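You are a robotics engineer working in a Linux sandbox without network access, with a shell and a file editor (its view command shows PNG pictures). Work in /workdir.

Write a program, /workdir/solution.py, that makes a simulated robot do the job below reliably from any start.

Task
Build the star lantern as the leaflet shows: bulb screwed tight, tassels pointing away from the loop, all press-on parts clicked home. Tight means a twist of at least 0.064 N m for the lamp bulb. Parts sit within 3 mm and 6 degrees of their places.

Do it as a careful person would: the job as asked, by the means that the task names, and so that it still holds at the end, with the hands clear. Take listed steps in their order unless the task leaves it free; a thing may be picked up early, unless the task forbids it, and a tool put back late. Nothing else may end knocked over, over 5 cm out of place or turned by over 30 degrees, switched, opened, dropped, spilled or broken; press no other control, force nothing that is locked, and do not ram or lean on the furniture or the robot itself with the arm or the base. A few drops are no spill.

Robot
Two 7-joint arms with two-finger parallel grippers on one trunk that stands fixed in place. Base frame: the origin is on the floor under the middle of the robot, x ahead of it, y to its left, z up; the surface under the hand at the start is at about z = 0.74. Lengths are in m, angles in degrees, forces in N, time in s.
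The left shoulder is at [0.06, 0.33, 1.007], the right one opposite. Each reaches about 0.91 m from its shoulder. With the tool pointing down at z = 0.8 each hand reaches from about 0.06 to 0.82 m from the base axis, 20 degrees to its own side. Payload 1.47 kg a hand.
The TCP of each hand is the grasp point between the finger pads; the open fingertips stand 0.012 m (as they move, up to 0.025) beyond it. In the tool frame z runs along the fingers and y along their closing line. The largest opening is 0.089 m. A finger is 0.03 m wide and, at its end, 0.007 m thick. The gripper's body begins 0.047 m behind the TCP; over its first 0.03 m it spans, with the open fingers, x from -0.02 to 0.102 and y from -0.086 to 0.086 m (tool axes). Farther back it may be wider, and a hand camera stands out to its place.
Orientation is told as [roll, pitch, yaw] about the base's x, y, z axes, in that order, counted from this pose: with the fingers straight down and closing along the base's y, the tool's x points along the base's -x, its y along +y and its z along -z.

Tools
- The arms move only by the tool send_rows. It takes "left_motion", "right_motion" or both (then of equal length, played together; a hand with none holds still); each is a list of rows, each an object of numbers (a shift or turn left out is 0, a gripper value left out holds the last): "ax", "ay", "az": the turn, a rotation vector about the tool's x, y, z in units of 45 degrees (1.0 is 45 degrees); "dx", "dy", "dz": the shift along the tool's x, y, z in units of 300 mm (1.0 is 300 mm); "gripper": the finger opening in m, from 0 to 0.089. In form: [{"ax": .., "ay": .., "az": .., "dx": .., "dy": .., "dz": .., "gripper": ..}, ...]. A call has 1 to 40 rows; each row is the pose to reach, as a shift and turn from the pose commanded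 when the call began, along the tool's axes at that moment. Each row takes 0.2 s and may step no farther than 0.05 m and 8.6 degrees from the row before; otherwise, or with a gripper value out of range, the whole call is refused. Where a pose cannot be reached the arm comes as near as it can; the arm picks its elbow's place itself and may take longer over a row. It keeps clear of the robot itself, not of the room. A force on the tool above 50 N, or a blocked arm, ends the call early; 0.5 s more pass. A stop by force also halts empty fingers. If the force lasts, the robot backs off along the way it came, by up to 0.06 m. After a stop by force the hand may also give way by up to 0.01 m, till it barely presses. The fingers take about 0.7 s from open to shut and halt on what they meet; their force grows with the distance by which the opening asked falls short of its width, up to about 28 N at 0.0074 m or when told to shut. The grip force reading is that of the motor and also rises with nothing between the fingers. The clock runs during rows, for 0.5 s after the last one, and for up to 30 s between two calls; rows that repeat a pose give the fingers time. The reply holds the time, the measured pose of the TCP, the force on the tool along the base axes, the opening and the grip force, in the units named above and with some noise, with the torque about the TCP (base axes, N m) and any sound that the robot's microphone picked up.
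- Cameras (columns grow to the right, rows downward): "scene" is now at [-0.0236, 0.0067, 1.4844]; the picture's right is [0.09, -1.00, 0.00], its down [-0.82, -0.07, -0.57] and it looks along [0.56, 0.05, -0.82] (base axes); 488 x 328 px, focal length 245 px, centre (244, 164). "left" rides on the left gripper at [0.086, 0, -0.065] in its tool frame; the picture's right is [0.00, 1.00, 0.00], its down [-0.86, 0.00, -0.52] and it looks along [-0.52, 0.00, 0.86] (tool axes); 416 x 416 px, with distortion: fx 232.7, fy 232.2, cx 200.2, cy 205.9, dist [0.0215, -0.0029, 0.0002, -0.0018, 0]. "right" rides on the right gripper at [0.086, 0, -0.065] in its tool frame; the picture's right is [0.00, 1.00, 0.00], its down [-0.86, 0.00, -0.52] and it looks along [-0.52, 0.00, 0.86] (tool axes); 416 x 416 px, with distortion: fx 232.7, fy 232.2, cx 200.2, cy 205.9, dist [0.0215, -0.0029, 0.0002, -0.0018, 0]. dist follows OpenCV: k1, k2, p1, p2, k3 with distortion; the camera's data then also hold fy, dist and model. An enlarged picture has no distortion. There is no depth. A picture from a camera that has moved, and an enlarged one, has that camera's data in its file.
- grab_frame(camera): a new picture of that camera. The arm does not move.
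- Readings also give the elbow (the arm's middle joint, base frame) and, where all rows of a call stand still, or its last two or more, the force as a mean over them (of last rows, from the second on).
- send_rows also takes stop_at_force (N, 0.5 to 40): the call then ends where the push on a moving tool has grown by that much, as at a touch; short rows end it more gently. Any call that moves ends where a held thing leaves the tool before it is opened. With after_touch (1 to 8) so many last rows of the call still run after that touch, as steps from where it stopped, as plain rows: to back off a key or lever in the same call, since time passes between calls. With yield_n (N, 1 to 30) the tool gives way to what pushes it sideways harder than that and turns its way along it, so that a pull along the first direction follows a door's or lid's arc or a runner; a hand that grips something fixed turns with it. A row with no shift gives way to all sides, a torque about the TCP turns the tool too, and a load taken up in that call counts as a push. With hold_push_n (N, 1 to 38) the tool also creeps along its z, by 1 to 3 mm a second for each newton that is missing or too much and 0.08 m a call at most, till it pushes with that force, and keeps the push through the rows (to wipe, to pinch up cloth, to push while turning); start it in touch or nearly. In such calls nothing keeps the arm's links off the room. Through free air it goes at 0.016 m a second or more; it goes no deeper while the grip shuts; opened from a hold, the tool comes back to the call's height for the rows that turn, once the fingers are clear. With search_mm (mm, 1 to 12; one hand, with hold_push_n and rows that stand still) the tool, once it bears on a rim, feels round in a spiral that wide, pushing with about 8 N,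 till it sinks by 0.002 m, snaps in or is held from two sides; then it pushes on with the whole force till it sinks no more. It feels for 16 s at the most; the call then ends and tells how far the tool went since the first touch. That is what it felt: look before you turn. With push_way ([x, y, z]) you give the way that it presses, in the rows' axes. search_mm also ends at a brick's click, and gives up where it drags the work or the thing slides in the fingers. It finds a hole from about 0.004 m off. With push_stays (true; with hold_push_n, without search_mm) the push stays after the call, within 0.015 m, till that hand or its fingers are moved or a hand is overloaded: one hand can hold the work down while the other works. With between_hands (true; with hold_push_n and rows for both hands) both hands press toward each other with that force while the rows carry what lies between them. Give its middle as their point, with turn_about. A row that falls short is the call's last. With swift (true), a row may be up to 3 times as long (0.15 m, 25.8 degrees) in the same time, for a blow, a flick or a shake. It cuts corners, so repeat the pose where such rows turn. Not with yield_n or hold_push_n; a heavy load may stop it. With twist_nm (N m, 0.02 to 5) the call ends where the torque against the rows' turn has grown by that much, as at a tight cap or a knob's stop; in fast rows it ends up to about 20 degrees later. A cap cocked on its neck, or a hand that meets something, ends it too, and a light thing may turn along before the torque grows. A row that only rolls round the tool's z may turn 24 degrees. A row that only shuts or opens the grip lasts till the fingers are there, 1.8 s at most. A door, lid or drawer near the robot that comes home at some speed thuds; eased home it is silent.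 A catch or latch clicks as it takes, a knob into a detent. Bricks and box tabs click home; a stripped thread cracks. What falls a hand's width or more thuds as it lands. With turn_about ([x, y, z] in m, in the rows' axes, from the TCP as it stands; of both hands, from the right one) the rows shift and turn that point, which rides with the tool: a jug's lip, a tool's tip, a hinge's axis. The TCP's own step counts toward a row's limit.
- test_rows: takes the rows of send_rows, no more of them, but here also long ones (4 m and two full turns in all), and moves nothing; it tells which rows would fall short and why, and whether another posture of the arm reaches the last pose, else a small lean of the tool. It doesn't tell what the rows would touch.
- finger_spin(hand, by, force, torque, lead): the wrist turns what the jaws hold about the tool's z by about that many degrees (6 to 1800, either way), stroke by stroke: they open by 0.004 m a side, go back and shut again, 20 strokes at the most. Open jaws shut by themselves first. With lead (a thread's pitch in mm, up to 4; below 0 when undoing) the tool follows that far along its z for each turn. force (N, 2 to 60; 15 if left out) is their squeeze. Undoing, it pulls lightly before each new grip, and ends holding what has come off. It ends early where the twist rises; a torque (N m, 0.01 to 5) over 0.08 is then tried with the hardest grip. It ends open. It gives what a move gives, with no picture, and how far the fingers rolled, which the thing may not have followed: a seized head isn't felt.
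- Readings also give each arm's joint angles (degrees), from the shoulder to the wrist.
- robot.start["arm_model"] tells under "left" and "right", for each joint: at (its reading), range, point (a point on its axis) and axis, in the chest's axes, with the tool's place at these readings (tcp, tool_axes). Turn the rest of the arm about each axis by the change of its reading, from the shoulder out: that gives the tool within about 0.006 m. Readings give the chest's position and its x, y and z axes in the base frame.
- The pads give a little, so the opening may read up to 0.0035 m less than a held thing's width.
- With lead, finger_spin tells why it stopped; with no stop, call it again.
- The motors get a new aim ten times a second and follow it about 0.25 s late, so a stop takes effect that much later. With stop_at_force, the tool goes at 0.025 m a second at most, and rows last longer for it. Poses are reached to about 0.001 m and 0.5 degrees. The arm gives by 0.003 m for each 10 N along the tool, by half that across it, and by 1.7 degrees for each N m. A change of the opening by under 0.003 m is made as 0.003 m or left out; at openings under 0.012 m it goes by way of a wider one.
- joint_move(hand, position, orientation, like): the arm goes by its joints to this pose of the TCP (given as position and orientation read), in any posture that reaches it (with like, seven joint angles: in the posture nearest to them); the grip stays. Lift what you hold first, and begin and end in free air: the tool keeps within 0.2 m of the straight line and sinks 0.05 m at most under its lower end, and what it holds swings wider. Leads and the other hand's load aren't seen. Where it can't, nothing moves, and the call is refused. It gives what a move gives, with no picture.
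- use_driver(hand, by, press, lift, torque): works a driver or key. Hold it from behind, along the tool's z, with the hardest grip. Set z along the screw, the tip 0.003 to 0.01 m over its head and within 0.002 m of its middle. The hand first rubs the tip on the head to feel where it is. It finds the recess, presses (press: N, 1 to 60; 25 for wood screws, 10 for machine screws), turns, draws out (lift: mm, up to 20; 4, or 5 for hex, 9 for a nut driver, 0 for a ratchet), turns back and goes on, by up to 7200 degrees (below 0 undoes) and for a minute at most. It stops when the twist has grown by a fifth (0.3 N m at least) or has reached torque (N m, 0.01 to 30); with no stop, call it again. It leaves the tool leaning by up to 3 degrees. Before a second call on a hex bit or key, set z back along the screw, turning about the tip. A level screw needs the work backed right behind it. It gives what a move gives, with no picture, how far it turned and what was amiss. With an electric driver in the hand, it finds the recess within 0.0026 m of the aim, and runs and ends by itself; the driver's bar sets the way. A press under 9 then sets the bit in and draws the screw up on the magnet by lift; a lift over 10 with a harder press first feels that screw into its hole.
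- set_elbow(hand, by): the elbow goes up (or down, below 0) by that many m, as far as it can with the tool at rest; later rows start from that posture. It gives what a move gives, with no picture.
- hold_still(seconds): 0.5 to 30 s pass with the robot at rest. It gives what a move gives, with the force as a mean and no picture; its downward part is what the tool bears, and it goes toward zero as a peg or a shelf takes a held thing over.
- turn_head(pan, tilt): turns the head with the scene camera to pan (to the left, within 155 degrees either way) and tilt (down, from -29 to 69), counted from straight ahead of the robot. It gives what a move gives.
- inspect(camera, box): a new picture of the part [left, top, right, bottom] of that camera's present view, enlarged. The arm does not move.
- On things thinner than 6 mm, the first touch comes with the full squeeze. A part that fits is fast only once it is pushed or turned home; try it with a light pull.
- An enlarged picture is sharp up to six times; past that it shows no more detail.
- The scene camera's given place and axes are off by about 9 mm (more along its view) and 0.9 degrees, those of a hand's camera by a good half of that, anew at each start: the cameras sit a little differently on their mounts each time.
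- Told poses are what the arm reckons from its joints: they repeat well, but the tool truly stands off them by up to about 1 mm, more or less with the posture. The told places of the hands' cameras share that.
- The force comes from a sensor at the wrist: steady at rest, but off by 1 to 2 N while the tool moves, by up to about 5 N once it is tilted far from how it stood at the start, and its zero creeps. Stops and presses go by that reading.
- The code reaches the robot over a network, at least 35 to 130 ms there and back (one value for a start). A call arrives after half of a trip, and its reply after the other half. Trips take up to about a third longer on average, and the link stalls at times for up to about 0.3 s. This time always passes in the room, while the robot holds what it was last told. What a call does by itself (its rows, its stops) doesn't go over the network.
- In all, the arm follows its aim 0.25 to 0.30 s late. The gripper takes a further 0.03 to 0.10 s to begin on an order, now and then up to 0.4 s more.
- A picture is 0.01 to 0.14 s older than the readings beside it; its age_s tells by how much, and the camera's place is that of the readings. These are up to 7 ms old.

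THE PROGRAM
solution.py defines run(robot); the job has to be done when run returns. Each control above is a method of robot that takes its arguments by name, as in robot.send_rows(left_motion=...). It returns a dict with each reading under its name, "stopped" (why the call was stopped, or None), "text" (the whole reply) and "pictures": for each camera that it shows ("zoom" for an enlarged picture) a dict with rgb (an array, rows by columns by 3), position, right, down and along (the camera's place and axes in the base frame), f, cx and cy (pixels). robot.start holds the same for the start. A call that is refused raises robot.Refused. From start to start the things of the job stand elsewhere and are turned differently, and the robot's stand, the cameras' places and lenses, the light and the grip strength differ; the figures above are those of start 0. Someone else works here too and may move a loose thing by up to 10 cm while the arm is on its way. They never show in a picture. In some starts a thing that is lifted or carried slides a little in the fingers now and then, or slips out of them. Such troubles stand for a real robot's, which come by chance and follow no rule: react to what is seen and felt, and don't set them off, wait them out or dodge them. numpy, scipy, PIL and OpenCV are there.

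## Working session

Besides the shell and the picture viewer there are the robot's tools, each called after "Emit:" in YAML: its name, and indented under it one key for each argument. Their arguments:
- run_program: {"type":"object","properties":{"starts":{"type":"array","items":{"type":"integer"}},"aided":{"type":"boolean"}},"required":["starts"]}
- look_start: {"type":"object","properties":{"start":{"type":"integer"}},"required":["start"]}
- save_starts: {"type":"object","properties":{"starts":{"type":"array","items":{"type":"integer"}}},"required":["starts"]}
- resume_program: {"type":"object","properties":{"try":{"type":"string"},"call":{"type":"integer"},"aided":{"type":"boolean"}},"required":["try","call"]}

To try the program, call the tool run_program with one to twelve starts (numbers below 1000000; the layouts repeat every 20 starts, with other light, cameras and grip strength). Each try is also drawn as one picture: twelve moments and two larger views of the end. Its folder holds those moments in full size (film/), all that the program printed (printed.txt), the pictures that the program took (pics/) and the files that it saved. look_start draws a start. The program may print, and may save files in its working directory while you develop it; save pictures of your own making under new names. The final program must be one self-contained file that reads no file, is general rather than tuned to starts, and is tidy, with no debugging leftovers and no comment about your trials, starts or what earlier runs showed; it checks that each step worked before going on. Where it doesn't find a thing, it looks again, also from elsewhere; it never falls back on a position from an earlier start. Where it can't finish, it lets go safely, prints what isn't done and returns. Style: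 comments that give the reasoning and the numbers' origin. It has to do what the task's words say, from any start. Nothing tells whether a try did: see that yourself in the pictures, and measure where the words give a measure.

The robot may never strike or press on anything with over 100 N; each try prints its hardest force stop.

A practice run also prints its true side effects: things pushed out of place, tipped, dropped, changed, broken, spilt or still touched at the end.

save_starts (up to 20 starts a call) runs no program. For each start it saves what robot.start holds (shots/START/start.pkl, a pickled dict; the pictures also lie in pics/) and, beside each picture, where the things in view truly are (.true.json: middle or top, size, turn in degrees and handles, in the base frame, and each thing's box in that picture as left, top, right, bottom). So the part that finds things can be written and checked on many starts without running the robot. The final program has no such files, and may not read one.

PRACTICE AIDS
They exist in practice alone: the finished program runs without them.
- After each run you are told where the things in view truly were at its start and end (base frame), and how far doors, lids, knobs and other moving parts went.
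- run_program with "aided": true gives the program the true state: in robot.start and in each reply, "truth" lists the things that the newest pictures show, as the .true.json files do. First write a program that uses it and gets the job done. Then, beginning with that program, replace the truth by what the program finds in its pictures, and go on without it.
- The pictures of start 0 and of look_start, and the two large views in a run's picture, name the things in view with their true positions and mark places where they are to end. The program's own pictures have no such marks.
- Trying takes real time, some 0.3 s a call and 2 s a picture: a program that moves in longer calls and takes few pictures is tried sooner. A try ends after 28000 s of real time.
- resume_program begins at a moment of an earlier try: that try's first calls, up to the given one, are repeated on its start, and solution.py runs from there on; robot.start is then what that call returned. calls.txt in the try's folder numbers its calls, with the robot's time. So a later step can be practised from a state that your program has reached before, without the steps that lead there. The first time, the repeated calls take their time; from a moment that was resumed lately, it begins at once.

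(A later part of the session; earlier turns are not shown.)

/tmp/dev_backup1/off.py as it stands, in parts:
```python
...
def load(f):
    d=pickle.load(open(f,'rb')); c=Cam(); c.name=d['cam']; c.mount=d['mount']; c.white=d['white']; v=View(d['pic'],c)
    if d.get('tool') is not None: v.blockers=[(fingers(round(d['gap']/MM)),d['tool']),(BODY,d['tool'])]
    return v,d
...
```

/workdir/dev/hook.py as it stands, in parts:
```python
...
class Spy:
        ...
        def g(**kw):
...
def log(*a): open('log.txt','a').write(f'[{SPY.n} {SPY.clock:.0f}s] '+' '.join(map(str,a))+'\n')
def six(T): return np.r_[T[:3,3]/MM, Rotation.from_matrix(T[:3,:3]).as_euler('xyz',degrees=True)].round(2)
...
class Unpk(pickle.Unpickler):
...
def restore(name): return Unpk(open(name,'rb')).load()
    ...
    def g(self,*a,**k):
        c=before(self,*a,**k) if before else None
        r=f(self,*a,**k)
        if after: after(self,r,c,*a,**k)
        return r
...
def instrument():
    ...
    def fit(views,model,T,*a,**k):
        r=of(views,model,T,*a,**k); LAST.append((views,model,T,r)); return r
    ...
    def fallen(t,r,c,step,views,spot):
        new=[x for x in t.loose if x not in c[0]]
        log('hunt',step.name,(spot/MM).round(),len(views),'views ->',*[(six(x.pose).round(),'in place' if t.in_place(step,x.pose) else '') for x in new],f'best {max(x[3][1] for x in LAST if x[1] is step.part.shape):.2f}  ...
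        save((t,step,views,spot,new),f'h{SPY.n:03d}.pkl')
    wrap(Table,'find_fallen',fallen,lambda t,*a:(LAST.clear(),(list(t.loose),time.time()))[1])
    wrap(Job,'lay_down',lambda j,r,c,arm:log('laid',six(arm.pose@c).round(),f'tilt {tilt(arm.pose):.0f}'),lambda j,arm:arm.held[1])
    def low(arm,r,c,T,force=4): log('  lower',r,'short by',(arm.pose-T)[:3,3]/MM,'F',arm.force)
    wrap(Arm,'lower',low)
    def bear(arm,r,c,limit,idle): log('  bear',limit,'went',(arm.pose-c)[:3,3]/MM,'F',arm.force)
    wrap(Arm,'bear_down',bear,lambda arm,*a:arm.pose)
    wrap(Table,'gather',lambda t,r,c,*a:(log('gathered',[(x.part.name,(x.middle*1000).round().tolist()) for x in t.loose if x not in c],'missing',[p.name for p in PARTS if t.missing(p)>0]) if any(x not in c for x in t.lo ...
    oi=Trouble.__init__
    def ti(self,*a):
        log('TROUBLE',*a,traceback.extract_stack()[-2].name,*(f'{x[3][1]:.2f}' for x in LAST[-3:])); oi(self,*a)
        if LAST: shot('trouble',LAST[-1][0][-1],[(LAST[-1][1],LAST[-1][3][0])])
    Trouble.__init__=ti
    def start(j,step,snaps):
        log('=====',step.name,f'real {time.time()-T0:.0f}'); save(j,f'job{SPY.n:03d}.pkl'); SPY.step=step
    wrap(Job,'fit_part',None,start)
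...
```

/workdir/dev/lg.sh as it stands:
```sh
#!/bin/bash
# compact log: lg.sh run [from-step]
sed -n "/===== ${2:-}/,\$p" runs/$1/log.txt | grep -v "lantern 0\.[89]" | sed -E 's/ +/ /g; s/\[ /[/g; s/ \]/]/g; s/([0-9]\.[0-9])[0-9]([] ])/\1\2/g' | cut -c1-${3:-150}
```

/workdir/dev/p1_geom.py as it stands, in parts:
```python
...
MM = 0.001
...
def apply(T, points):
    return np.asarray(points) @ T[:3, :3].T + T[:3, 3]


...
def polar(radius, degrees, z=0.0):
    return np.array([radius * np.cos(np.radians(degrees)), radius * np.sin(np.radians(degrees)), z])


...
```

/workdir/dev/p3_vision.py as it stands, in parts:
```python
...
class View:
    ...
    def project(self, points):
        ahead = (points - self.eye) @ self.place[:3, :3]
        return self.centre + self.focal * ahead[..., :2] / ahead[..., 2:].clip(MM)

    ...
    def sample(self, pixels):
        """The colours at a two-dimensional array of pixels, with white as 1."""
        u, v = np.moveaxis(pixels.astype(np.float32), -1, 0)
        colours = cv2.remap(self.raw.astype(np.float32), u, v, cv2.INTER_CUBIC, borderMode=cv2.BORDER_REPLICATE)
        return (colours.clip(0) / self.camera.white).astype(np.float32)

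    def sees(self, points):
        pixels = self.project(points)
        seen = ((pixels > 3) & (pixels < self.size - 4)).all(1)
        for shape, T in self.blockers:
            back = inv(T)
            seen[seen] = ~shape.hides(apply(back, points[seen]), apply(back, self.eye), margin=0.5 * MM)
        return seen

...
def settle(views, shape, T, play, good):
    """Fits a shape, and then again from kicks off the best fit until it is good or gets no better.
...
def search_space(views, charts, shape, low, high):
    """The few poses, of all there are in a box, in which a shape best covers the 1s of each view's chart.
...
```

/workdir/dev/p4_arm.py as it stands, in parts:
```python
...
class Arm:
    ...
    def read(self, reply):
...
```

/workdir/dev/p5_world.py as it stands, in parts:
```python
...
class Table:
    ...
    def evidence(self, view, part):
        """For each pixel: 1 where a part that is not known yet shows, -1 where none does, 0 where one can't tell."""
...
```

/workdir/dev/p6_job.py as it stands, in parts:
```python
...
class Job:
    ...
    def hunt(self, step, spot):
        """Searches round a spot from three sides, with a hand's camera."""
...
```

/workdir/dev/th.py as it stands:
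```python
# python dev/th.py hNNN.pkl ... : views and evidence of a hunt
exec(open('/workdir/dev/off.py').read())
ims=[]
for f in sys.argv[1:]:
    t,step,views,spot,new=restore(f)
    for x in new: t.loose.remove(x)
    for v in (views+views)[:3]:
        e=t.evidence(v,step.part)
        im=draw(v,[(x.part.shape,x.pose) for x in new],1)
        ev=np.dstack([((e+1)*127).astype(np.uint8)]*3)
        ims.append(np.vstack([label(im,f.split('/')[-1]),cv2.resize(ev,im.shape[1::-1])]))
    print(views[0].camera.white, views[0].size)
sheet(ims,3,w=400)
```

View /workdir/pics/m.png

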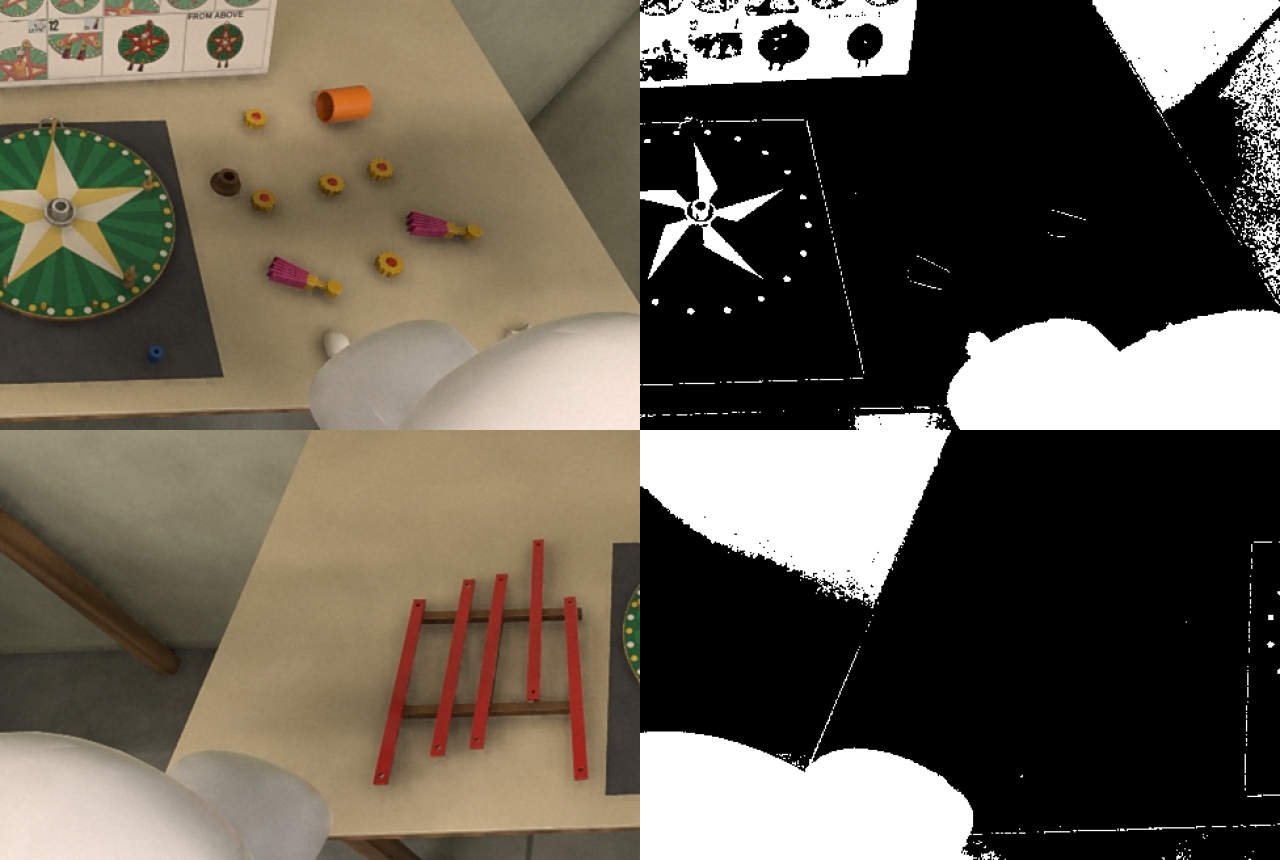

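```bash
cd /workdir; bash dev/lg.sh 032_start2 "" 135 | sed -n '1,62p'
```

```text
[38 50s] ===== bulb real 72
[38 50s] plan bulb right cost 6.2 at [394. -205. 754. -178. 90. -87.] grip [-25. -7. 38. 0. 64. -165.] tilt 30 cpu 1.3
[46 85s] lower True short by [-0.0 0.4 -0.0] F [-0.2 -0.2 -0.2]
[52 93s] held 0.89/0.8 n=1 change [0.5 -0.2 -0.3 1.4 0.1 -0.0] gap 0.0247
[55 97s] lower False short by [-0.9 -0.3 7.7] F [-0.2 -1.1 0.5]
[58 100s] check bulb 0.8 0.9 [-0.0 -0.2 5.7 -0.2 0. 0.1]
[65 111s] lower True short by [-0.6 0.2 -0.5] F [0.1 -0.2 0.2]
[69 167s] check bulb 0.9 0.9 [0.0 -0.0 -0.7 -0.1 -0.1 -0.0]
[69 167s] ===== shade real 156
[81 181s] hunt shade [340. -300. 760.] 3 views -> (array([282., -379., 764., 92., 82., 17.]), '') best 0.8 cpu 1.7
[81 181s] plan shade right cost 6.5 at [282. -379. 764. 92. 82. 17.] grip [-19. -5. 39. 0. 56. -165.] tilt 40 cpu 1.1
[89 199s] lower True short by [-0.2 -0.2 0.0] F [0.2 -0.8 0.3]
[93 206s] held 0.90/0.8 n=1 change [1.4 -1.6 -0.1 -0.1 -1.7 0.2] gap 0.0475
[96 209s] lower False short by [0.1 -0.1 8.4] F [0.3 -0.7 0.2]
[98 210s] held 0.90/0.9 n=1 change [-0.6 -0.4 0.1 -0.6 -0.0 0.4] gap 0.0475
[101 214s] lower False short by [0.3 -0.1 9.7] F [0.3 -0.9 0.6]
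[103 215s] held 0.90/0.9 n=1 change [-0.1 -0.2 0.1 -0.1 -0.0 0.5] gap 0.0475
[106 218s] lower False short by [0.4 0.5 9.6] F [0.2 -0.7 1.]
[108 220s] held 0.95/0.9 n=1 change [0.2 1.1 0.0 1.2 0.1 0.6] gap 0.0475
[111 223s] lower False short by [0.1 0.5 9.0] F [0.2 -0.8 0.7]
[113 224s] held 0.94/0.9 n=1 change [0.3 -0.0 0.1 0.2 -0.0 0.7] gap 0.0475
[116 228s] lower False short by [0.1 0.0 8.9] F [0.1 -1.3 0.7]
[118 229s] held 0.94/0.9 n=1 change [-0.0 0.3 -0.2 0.0 -0.0 0.5] gap 0.0475
[121 232s] lower False short by [0.5 0.4 8.9] F [0.3 -0.8 0.5]
[123 234s] held 0.95/0.9 n=1 change [-0.0 0.0 -0.0 -0.0 0.0 -0.1] gap 0.0475
[126 237s] lower False short by [0.3 0.0 8.8] F [0.1 -0.8 0.9]
[128 238s] held 0.94/0.9 n=1 change [0.0 -0.1 -0.2 -0.0 0.0 0.2] gap 0.0475
[131 242s] lower False short by [0.4 -0.4 8.7] F [0. -0.6 0.6]
[132 243s] TROUBLE the shade does not go on insert
[132 243s] ===== shade real 233
[135 252s] lower False short by [0.0 -0.0 2.2] F [-0.3 -0.9 0.6]
[136 252s] laid [393. -182. 739. -0. 0. 108.] tilt 54
[144 264s] hunt shade [393. -182. 760.] 3 views -> (array([394., -182., 740., -0., -0., 63.]), '') best 0.8 cpu 2.0
[144 264s] plan shade right cost 0.4 at [394. -182. 740. -0. -0. 63.] grip [1. 0. 43. 0. -8. -165.] tilt 8 cpu 1.3
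[152 280s] lower True short by [-0.2 -0.2 0.3] F [0. -0.1 -0.1]
[156 285s] held 0.70/0.7 n=1 change [-0.6 -1.6 0.8 -0.4 0.3 0.0] gap 0.0475
[159 288s] lower False short by [0.1 0.1 9.3] F [0.2 -0.3 0.4]
[161 290s] held 0.71/0.6 n=1 change [-0.0 0.2 0.1 0.0 0.0 -0.0] gap 0.0475
[164 293s] lower False short by [0.0 0.3 4.0] F [0.2 0. 0.]
[169 298s] bear 16 went [-0.2 -0.3 0.] F [0. 0.9 0.4]
[172 300s] check shade 0.9 0.9 [0.0 -0.1 1.2 0.2 0.3 0.2]
[176 306s] lower False short by [0.3 0.5 5.6] F [0. -0.2 0.5]
[181 311s] heard: snap
[182 312s] bear 42 went [-0.5 -0.5 -1.4] F [0.5 0.2 0.9]
[183 314s] ===== slat 1 real 294
[183 314s] plan slat 1 left cost 2.1 at [453. 240. 753. 0. 2. 1.] grip [57. 0. 28. 0. 8. 180.] tilt 6 cpu 1.1
[193 349s] lower False short by [-0.1 0.0 13.1] F [0.5 0. 0.2]
[193 349s] TROUBLE the fingers met something beside the slat take 0.7 0.6 0.70
[193 349s] ===== slat 1 real 335
[201 358s] hunt slat 1 [453. 240. 760.] 3 views -> (array([460., 244., 739., 0., 0., -179.]), '') best 0.8 cpu 4.9
[201 358s] plan slat 1 left cost 1.9 at [460. 244. 739. 0. 0. -179.] grip [-75. 0. 26. 0. 0. -0.] tilt 0 cpu 0.7
[209 374s] lower True short by [0.4 0.1 0.0] F [0.8 -0.4 0.2]
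[215 383s] held 0.83/0.7 n=33 change [0.3 -0.0 2.6 -0.0 -1.4 0.0] gap 0.016
[217 391s] lower False short by [-0.3 0.3 2.5] F [0.7 0.1 0.4]
[220 395s] check slat 1 0.5 0.6 [0. -0. 0. 0. 0. 0.]
[220 395s] ===== slat 2 real 381
[220 395s] plan slat 2 left cost 2.2 at [424. 317. 751. 0. 1. 3.] grip [47. 0. 29. 0. -16. 180.] tilt 17 cpu 1.0
[230 410s] lower True short by [0.1 0.0 -0.3] F [0.9 0. 0.4]
[234 415s] held 0.82/0.8 n=33 change [-0.1 -0.1 -0.3 0.1 0.0 -0.1] gap 0.016
[236 421s] lower False short by [0.0 0.1 1.8] F [0.7 0.3 0.6]
[239 423s] check slat 2 0.7 0.8 [0. 0. 0. 0. 0. -0.]
[239 423s] ===== slat 3 real 410
```

```bash
cd /workdir; bash dev/lg.sh 032_start2 "slat 3" 120 | grep -v "=====\|lower True" | sed -E 's/ F \[.*//; s/ gap .*//; s/ cpu .*//; s/^\[[0-9]+ [0-9]+s\] //' | paste -sd'|' | fold -w 4000
```

```text
plan slat 3 left cost 0.6 at [434. 365. 754. -0. -1. 0.] grip [53. -0. 28. 0. -8. 180.] tilt 7|lower False short by [0.0 0.0 0.8]|held 0.77/0.7 n=33 change [0.0 -0.2 0.5 -0.4 -0.1 0.1]|check slat 3 0.6 0.7 [0. 0. 0. 0. 0. -0.]|plan slat 4 left cost 2.2 at [427. 419. 750. -0. -0. 179.] grip [-47. 0. 29. 0. -16. -0.] tilt 16|held 0.82/0.7 n=65 change [0.8 -0.2 0.1 -0.1 0.0 -0.2]|lantern 0.7 change [0.1 -0.1 -0.2 0.0 -0.0 0.0]|check slat 4 0.6 0.7 [0. 0. -0. 0. 0. 0.]|plan bead right cost 3.0 at [624. -167. 741. -0. 0. -0.] grip [0. 1. 32. 0. 24. -105.] tilt 24|held 0.87/0.8 n=1 change [-0.0 0.9 -0.0 -0.0 -0.3 0.0]|lower False short by [0.3 0.1 3.4]|check bead 0.8 0.8 [-0.0 0.2 1.0 -0.1 -0.1 -0.1]|plan slat 5 left cost 2.2 at [425. 469. 751. -0. 1. 0.] grip [43. -0. 28. 0. -8. 180.] tilt 9|held 0.88/0.8 n=1 change [-0.0 0.0 1.6 0.1 -0.6 0.1]|lower False short by [-0.1 0.0 2.1]|lantern 0.7 change [0.4 -0.0 0.4 0. 0.0 -0.]|check slat 5 0.7 0.6 [0. -0. 0.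 0. 0. -0.]|plan rosette 1 left cost 0.9 at [271. 53. 742. -1. 0. 3.] grip [-0. -3. 29. 0. -8. 90.] tilt 7|held 0.75/0.7 n=1 change [0.1 0.7 -0.6 -0.5 -0.1 -0.6]|lower False short by [0.4 -0.0 3.6]|heard: snap|bear 16 went [-0.2 0.4 -1.1]|check rosette 1 0.8 0.8 [-0.1 -0.0 0.9 0.0 -0.3 0.6]|plan rosette 2 right cost 1.2 at [569. -155. 741. -0. -1. 6.] grip [-1. -3. 29. 0. 8. -120.] tilt 8|held 0.79/0.7 n=1 change [0.1 -1.9 0.2 -0.4 0.1 0.4]|lower False short by [0.1 -0.1 3.1]|heard: snap|bear 16 went [-0.3 0.4 -1.2]|check rosette 2 0.9 0.9 [-0.3 0.3 0.6 -0.2 -0.1 -0.0]|plan rosette 3 right cost 0.5 at [451. -211. 740. -1. -1. 21.] grip [1. -3. 29. 0. 8. -60.] tilt 7|held 0.83/0.8 n=1 change [0.3 0.6 -0.1 -0.2 0.2 0.1]|lower False short by [0.4 0.0 3.2]|heard: snap|bear 16 went [0. -0.2 -1.1]|check rosette 3 0.9 0.9 [-0.1 -0.0 0.6 -0.1 -0.3 -0.1]|plan rosette 4 right cost 1.2 at [556. -225. 740. -1. -0. 26.] grip [0. 4. 30. 0. 16. -90.] tilt 15|held 0.74/0.7 n=1 change [0.8 0.8 -0.1 0.1 0.6 -0.2]|lower False short by [-0.3 0.4 3.6]|heard: snap|bear 16 went [0.5 0.3 -1.4]|check rosette 4 0.9 0.9 [0.1 0.4 1.0 -0.2 -0.0 0.2]|plan rosette 5 right cost 0.6 at [413. -290. 741. -0. -1. 12.] grip [3. -0. 29. 0. -8. 180.] tilt 7|plan rosette 5 left TURN cost 13.5 at [412. -290. 758. 180. -0. 12.] grip [8. -14. -15. 180. -55. -60.] tilt |plan rosette 5 right cost 0.7 at [413. -290. 740. -1. -1. 12.] grip [3. -1. 29. 0. -8. 150.] tilt 7|held 0.79/0.7 n=1 change [-0.2 0.6 -0.0 -0.5 0.1 -0.2]|lower False short by [-0.1 -0.1 4.1]|heard: snap|bear 16 went [-0.1 0.1 -1.5]|check rosette 5 0.9 0.9 [-0.2 -0.1 0.5 -0.3 -0.4 0.3]|plan star right cost 1.2 at [336. -312. 740. -0. -1. 18.] grip [3. 0. 29. 0. -16. 180.] tilt 15|held 0.83/0.8 n=1 change [-2.0 -0.7 -0.1 0.1 0.6 0.5]|lower False short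 by [-0.4 0.3 11.3]|held 0.83/0.8 n=1 change [-0.5 0.1 0.0 -0.1 0.2 0.0]|lower False short by [0.3 0.3 11.3]|held 0.81/0.8 n=1 change [-0.0 -0.0 -0.3 -0.2 -0.3 -0.1]|lower False short by [1.0 0.6 11.9]|held 0.81/0.8 n=1 change [0.0 0.1 -0.1 0.2 0.4 0.2]|lower False short by [0.8 0.6 12.0]|held 0.82/0.8 n=1 change [0.0 -0.5 0.0 -0.3 -0.3 -0.1]|lower False short by [0.5 0.6 12.0]|held 0.82/0.8 n=1 change [-0.0 0.0 0.2 -0.0 0.3 0.0]|heard: snap|lower False short by [0.8 0.9 4.3]|check star 0.9 0.9 [-0.0 -0.0 2.2 -0.1 -0.4 -0.0]|plan tassel 1 right cost 2.5 at [268. -190. 747. 0. -0. 36.] grip [3. -0. 29. 0. -8. 180.] tilt 8|held 0.87/0.8 n=1 change [-2.4 -0.1 0.4 0.1 1.1 0.3]|lower False short by [0.3 0.4 2.2]|bear 16 went [0.4 0.1 -0.1]|check tassel 1 0.8 0.8 [-0.2 -0.3 1.0 -0.2 0.9 0.1]|lower False short by [-0.2 -0.1 3.6]|heard: snap|bear 42 went [-0.2 -0.4 -1.3]|plan tassel 2 right cost 3.3 at [428. -457. 747. 0. -0. 115.] grip [0. 0. 27. 0. 0. 180.] tilt 0|held 0.82/0.8 n=1 change [-0.2 -0.0 0.8 0.0 1.2 1.2]|lower False short by [-0.2 0.2 3.0]|bear 16 went [0.2 0.3 -0.2]|check tassel 2 0.8 0.8 [-0.3 -0.3 0.6 0.0 0.5 1.4]|lower False short by [0.4 0.1 3.6]|heard: snap|bear 42 went [0.3 0.4 -1.3]|FINAL bulb:[0,1,0]
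 shade:[0,1,1] slat 1:[0,0,0]y0 slat 2:[0,0,0]y0 slat 3:[-1,0,0]y0 slat 4:[-1,0,0]y0 bead:[|end real 905
```

```bash
cd /workdir; cat > dev/sum.py <<'EOF'
# python dev/sum.py RUN... : one line per attempt
import sys,re
for r in sys.argv[1:]:
    print('##',r); line=''
    for l in open(f'/workdir/runs/{r}/log.txt'):
        m=re.match(r'\[(\d+) (\d+)s\] +(.*)',l)
        if not m: print(l.rstrip()); continue
        n,t,s=m.groups(); w=s.split(); num=lambda x:[float(v) for v in re.findall(r'-?\d+\.?\d*',x)]
        if w[0]=='=====': print(line); line=f"{n} {s[6:s.index(' real')]}:"
        elif w[0]=='plan': g=num(s[s.index('grip'):]); line+=f" {'L' if ' left ' in s else 'R'}{'TURN' if 'TURN' in s else ''}(ln{g[4]:.0f},t{g[6]:.0f})"
        elif w[0]=='held': c=num(s[s.index('change'):]); line+=f" h{w[1][1:4]}"+(f"~{max(map(abs,c[:3])):.0f}mm/{max(map(abs,c[3:6])):.0f}" if max(map(abs,c[:6]))>2.5 else '')
        elif w[0]=='lower' and w[1]=='False': line+=f" v{num(s)[2]:.1f}"
        elif w[0]=='check': c=num(s[s.index(' 0.'):]); line+=f" ok{c[0]:.2f}/{c[1]:.2f}".replace('0.','.')+(f"z{c[4]:.1f}" if 'slat' not in s else '')
        elif w[0]=='heard:': line+=' *'+' '.join(w[1:])
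        elif w[0]=='bear': line+=f" b{w[1]}"
        elif w[0]=='search': line+=' S('+' '.join(w[1:])+')'
        elif w[0]=='lantern' and (float(w[1])<.7 or max(map(abs,num(s)[1:]))>3): line+=f" LANT{w[1]}/{max(map(abs,num(s)[1:])):.0f}"
        elif w[0]=='TROUBLE': line+=' !!'+' '.join(x for x in w[1:] if not x[0].isdigit() or '.' not in x)[:70]
        elif w[0]=='hunt': line+=' hunt('+(' '.join(f'{v:.0f}' for v in num(s[s.index('->'):s.index('best')])))+(' IN' if 'in place' in s else '')+' '+s[s.index('best')+5:][:4]+')'
        elif w[0]=='laid': line+=' laid'+str([int(v) for v in num(s)]).replace(', ',' ')
        elif w[0]=='gathered': line+=' G'+str(len(re.findall(r"\('",s)))+s[s.index('missing')+7:].replace("'",'').replace(' ','').replace('[]','')
        elif w[0] in('FINAL','end','Traceback','INJECT'): line+=('\n' if w[0]!='INJECT' else ' ')+s
    print(line)
EOF
python dev/sum.py 032_start0; grep -n "slipped" -B3 runs/032_start0/log.txt | cut -c1-150; grep -n "left the tool\|thud" runs/032_start0/calls.log | cut -c1-330
```

```text
## 032_start0
 G16
37 bulb: R(ln56,t34) h.94 v6.8 ok.80/.94z5.7 ok.86/.86z-0.1
68 shade: R(ln64,t30) h.89 b16 ok.89/.87z-0.4 v5.4 *snap b42
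106 slat 1: L(ln0,t0) v0.8 h.87 v2.3 ok.56/.66
126 slat 2: L(ln0,t0) v0.3 h.85 v1.8 ok.68/.76
144 slat 3: L(ln0,t1) !!the slat slipped out of the fingers read
154 slat 3: hunt(488 416 753 1 0 -0 0.91) L(ln-8,t8) h.83 v1.5 ok.60/.72
179 slat 4: L(ln0,t1) h.85 v2.0 ok.62/.65
198 bead: R(ln24,t24) h.87 v2.7 ok.90/.89z0.6
217 slat 5: L(ln0,t1) h.85 v2.4 ok.68/.61
236 rosette 1: L(ln-8,t7) h.74~1mm/4 v3.1 *snap b16 ok.89/.89z0.7
258 rosette 2: R(ln8,t8) h.84 *snap b16 ok.88/.89z1.2
283 rosette 3: R(ln-8,t8) h.72 v3.0 *snap b16 ok.89/.89z0.5
304 rosette 4: R(ln24,t24) h.72 *snap b16 ok.88/.89z2.3
327 rosette 5: R(ln0,t0) h.70 v3.1 *snap b16 ok.92/.92z1.6
348 star: R(ln-8,t8) h.87~1mm/7 h.90 v5.9 *snap b16 ok.91/.91z2.4
374 tassel 1: R(ln-8,t5) h.83 v2.4 b16 ok.87/.87z1.8 v3.6 *snap b42
408 tassel 2: R(ln0,t1) !!the tassel slipped out of the fingers read
419 tassel 2: hunt( 0.64) G1 R(ln0,t1) h.82 v8.7 h.78 v2.1 b16 ok.86/.84z-0.4 v3.8 *snap b42
FINAL bulb:[0,0,0] shade:[0,0,1] slat 1:[0,-1,0]y-1 slat 2:[0,0,0]y0 slat 3:[0,-1,0]y0 slat 4:[0,0,0]y0 bead:[0,-2,0] slat 5:[-1,0,0]y0 rosette 1:[0,-1,-1]y0 rosette 2:[0,1,-2]y-1 rosette 3:[-1,0,-1]y-1 rosette 4:[0,-1,-1]y0 rosette 5:[-1,0,-1]y1 star:[-4,-2,2]y0 tassel 1:[1,1,-1]y-1 tassel 2:[1,61,-1]y-1
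end real 843
43-[144 292s] ===== slat 3 real 269
44-[144 292s] plan slat 3 left  cost 1.0 at [486. 415. 754.   0.   1.   1.] grip [ 50.   0.  26.   0.   0. 180.] tilt 1 cpu 0.4
45-[152 305s]   lower True short by [-0.17 -0.23  1.03] F [0.  0.3 0.2]
46:[154 307s] TROUBLE the slat slipped out of the fingers read 0.57 0.85 0.84
--
154-[408 656s] ===== tassel 2 real 685
155-[408 656s] plan tassel 2 right  cost 4.4 at [ 360. -433.  746.   -0.   -0.  147.] grip [ 0.  0. 27.  0.  0.  0.] tilt 1 cpu 0.4
156-[416 668s]   lower True short by [0.37 0.24 0.08] F [-0.7  0.7  0.1]
157:[419 673s] TROUBLE the tassel slipped out of the fingers read 0.88 0.88 0.81
111:154 307.2 send_rows left [536.7 415.6 849.9] [-0.2, -0.1, -180.0] F[-0.4, 0.4, 0.2] T[-0.08, -0.03, 0.01] gap 0.0  stopped in row 4 (left hand): the held thing left the tool; the commanded pose is now the measured one  
317:419 672.6 joint_move right [ 436.8 -314.2  857.3] [-1.0, -0.5, 157.4] F[-0.5, 9.3, -1.3] T[-0.93, -0.13, 0.0] gap 0.0  stopped (right hand): the held thing left the tool; the commanded pose is now the measured one  
```

```bash
cd /workdir; ls runs/032_start0/h* runs/032_start2/h*; cat > /tmp/t3.py <<'EOF'
exec(open('/workdir/dev/off.py').read())
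for f in sys.argv[1:]:
    t,step,views,spot,new=restore(f); part=step.part
    for x in new: t.loose.remove(x)
    low, high = np.r_[spot[:2] - 0.18, t.height + 2 * MM], np.r_[spot[:2] + 0.18, t.height + 0.09]
    G=search_space(views, [t.evidence(view, part) for view in views], part.shape, low, high)
    print(f)
    for T in G:
        U,s=fit(views, part.shape, T, (3, 3, 3, 10, 10, 10), reach=4 * MM)
        V,s2=settle(views, part.shape, U, (3, 3, 3, 8, 8, 8), 0.75)
        print(six(T).round(),round(s,2),six(V).round(),round(s2,2),round(apply(V,part.shape.cloud)[:,2].min(),4),[round(fit([v],part.shape,V,[.01]*6,reach=0)[1],2) for v in views])
EOF
python /tmp/t3.py runs/032_start4/h047.pkl runs/032_start4/h059.pkl $(ls runs/032_start0/h4*); python dev/th.py $(ls runs/032_start0/h4*)
```

```text
runs/032_start0/h162.pkl
runs/032_start0/h426.pkl
runs/032_start2/h081.pkl
runs/032_start2/h144.pkl
runs/032_start2/h201.pkl
runs/032_start4/h047.pkl
[ 224. -478.  768. -148.   11.   96.] 0.24 [ 229. -485.  768. -140.    8.   96.] 0.29 0.7287 [np.float64(0.36), np.float64(0.28), np.float64(0.28)]
[ 220. -480.  753. -137.    9.   87.] 0.2 [ 226. -480.  758. -130.   12.   92.] 0.26 0.7232 [np.float64(0.45), np.float64(0.34), np.float64(0.26)]
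[ 234. -480.  785. -149.   -2.  115.] 0.14 [ 232. -481.  774. -140.   -5.  117.] 0.25 0.7344 [np.float64(0.45), np.float64(0.26), np.float64(0.25)]
[ 225. -487.  764. -151.  -22.  117.] 0.28 [ 226. -479.  761. -135.  -18.  124.] 0.29 0.7241 [np.float64(0.52), np.float64(0.32), np.float64(0.28)]
runs/032_start4/h059.pkl
[ 198. -601.  726.   -8.   26. -179.] 0.17 [ 196. -600.  720.   -8.   23.  180.] 0.16 0.7191 [np.float64(0.16), np.float64(0.18), np.float64(0.27)]
[ 171. -601.  765. -176.    8.    9.] 0.13 [ 165. -603.  761. -171.    9.   10.] 0.18 0.7155 [np.float64(0.17), np.float64(0.2), np.float64(0.19)]
[ 167. -611.  735.   56.  -31. -139.] 0.16 [ 164. -609.  731.   49.  -32. -140.] 0.17 0.7275 [np.float64(0.17), np.float64(0.25), np.float64(0.19)]
[ 209. -625.  746.  -77.  -33.   59.] 0.13 [ 206. -624.  739.  -74.  -32.   54.] 0.15 0.7327 [np.float64(0.17), np.float64(0.25), np.float64(0.15)]
runs/032_start0/h426.pkl
[ 437. -363.  755.  -90.    9. -175.] 0.61 [ 439. -363.  752.  -91.    7. -176.] 0.61 0.7295 [np.float64(0.61), np.float64(0.75), np.float64(0.61)]
[ 438. -365.  752.  -65.    6. -179.] 0.59 [ 439. -364.  747.  -48.    5. -179.] 0.69 0.7272 [np.float64(0.71), np.float64(0.7), np.float64(0.69)]
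[ 436. -368.  752.  -41.    8.  179.] 0.59 [ 439. -364.  747.  -46.    7. -177.] 0.69 0.7252 [np.float64(0.69), np.float64(0.71), np.float64(0.7)]
[ 437. -374.  750.   68.    7.  178.] 0.62 [ 439. -373.  751.   60.   12.  179.] 0.63 0.7213 [np.float64(0.74), np.float64(0.7), np.float64(0.62)]
[187.5  179.49 152.97] [416 416]
```

View /workdir/pics/m.png

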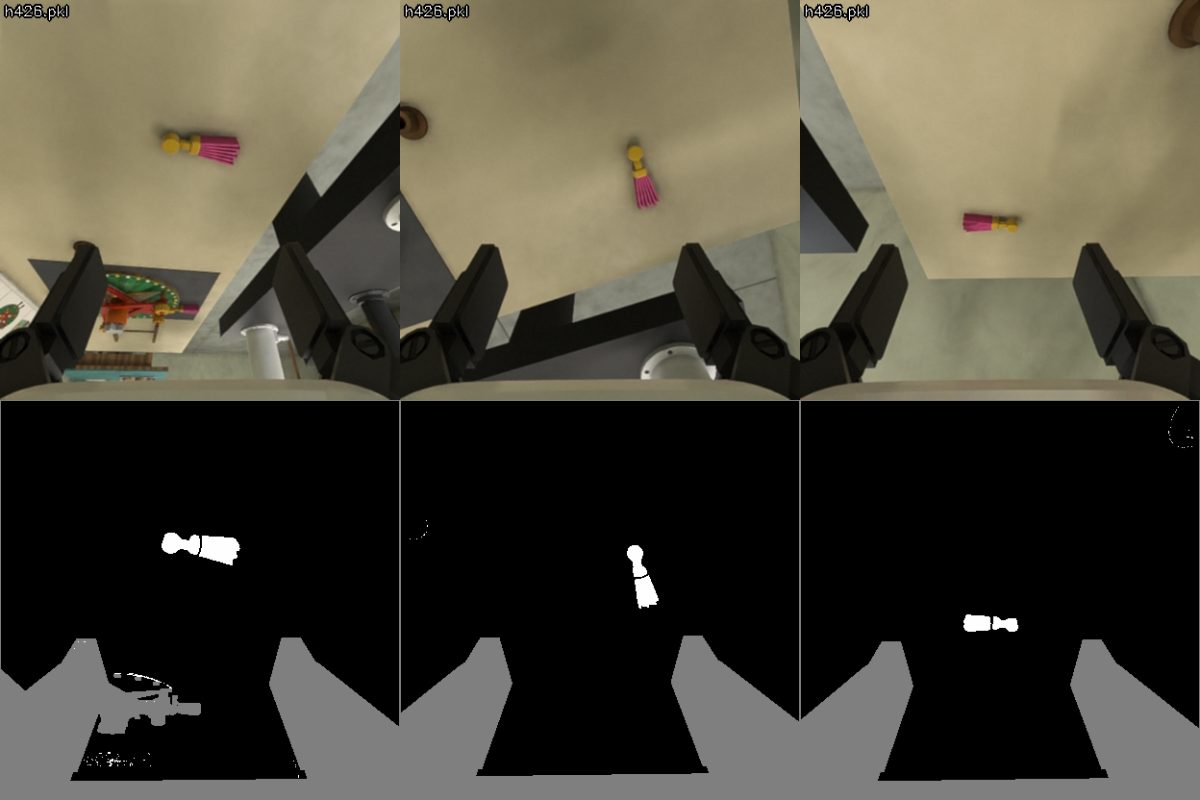

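```bash
cd /workdir; cat > /tmp/t4.py <<'EOF'
exec(open('/workdir/dev/off.py').read())
def stat(v,c,r):
    inn=np.array([c+polar(r*k,a) for k in(.3,.6,1) for a in range(0,360,30)]); out=np.array([c*[1,1,0]+polar(k,a,.74) for k in(.035,.045) for a in range(0,360,15)])
    o=[]
    for P in (inn,out):
        P=P[v.sees(P)]
        if len(P)<8: return None
        x=v.sample(v.project(P)[None])[0]; y=(x[:,0]-x[:,2])/x.max(1); o.append(f'y{np.percentile(y,[15,50,85]).round(2)} v{np.median(x.max(1)):.2f}')
    return ' | '.join(o)
for h in ('047','059'):
    t,step,views,spot,new=restore(f'runs/032_start4/h{h}.pkl')
    for v in views: print(h,'bulb',stat(v,np.array([.281,-.396,.754]),.007),' star',stat(v,np.array([.277,-.619,.753]),.009))
for s in range(10):
    for f in sorted(glob.glob(f'runs/022_start{s}/P*.pkl')):
        v,d=load(f); th=d['th']
        if th['name'] in('lamp bulb','centre star'):
            c=np.array(th['centre'])+(polar(.008,th['yaw']) if 0 else 0)+.004*Z; print(s,th['name'][-4:],stat(v,c,.005))
EOF
python /tmp/t4.py
```

```text
047 bulb y[-0.05 -0.04 -0.02] v0.83 | y[0.11 0.13 0.16] v0.64  star None
047 bulb y[-0.03  0.    0.05] v0.73 | y[0.09 0.11 0.13] v0.69  star None
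047 bulb y[-0.01  0.01  0.06] v0.74 | y[0.06 0.13 0.15] v0.70  star y[-0.11 -0.11 -0.1 ] v0.98 | y[-0.01  0.12  0.14] v0.80
059 bulb y[-0.05 -0.04 -0.03] v0.94 | y[0.09 0.13 0.15] v0.74  star y[-0.13 -0.13 -0.12] v1.02 | y[0.1  0.11 0.13] v0.83
059 bulb y[-0.06 -0.04 -0.02] v0.98 | y[0.1  0.12 0.14] v0.78  star y[-0.14 -0.13 -0.12] v1.30 | y[0.07 0.08 0.1 ] v0.94
059 bulb y[-0.03  0.01  0.04] v0.76 | y[0.08 0.11 0.14] v0.73  star y[-0.13 -0.13 -0.12] v1.04 | y[0.07 0.09 0.12] v0.86
0 bulb y[-0.02 -0.01  0.01] v0.95 | y[0.12 0.13 0.15] v0.87
0 star y[-0.12 -0.11 -0.11] v1.02 | y[0.13 0.15 0.16] v0.82
1 bulb y[-0.07 -0.04 -0.01] v0.90 | y[0.13 0.14 0.18] v0.69
1 star y[-0.11 -0.09 -0.09] v0.88 | y[0.13 0.16 0.17] v0.74
2 bulb y[-0.07 -0.04 -0.02] v0.96 | y[0.09 0.12 0.14] v0.79
2 star y[-0.15 -0.14 -0.13] v0.97 | y[0.1  0.12 0.15] v0.75
3 bulb y[-0.06 -0.06 -0.04] v1.01 | y[0.14 0.15 0.16] v0.76
3 star y[-0.12 -0.12 -0.11] v1.34 | y[0.08 0.11 0.13] v0.91
4 bulb y[-0.06 -0.04 -0.03] v0.88 | y[0.11 0.12 0.16] v0.67
4 star y[-0.13 -0.13 -0.12] v1.02 | y[0.07 0.09 0.12] v0.84
5 bulb y[-0.03 -0.02 -0.01] v0.99 | y[-0.13 -0.08  0.11] v0.43
5 star y[-0.11 -0.11 -0.11] v1.01 | y[0.11 0.13 0.16] v0.79
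6 bulb y[-0.02  0.    0.02] v0.91 | y[-0.11  0.04  0.13] v0.47
6 star y[-0.14 -0.13 -0.12] v1.01 | y[0.09 0.11 0.13] v0.80
7 bulb y[0.01 0.03 0.07] v0.72 | y[0.12 0.14 0.16] v0.70
7 star y[-0.12 -0.11 -0.11] v0.99 | y[0.1  0.11 0.13] v0.83
8 star y[-0.12 -0.12 -0.11] v1.00 | y[0.12 0.13 0.16] v0.83
9 bulb y[-0.01  0.    0.01] v0.80 | y[-0.12 -0.1   0.08] v0.26
```

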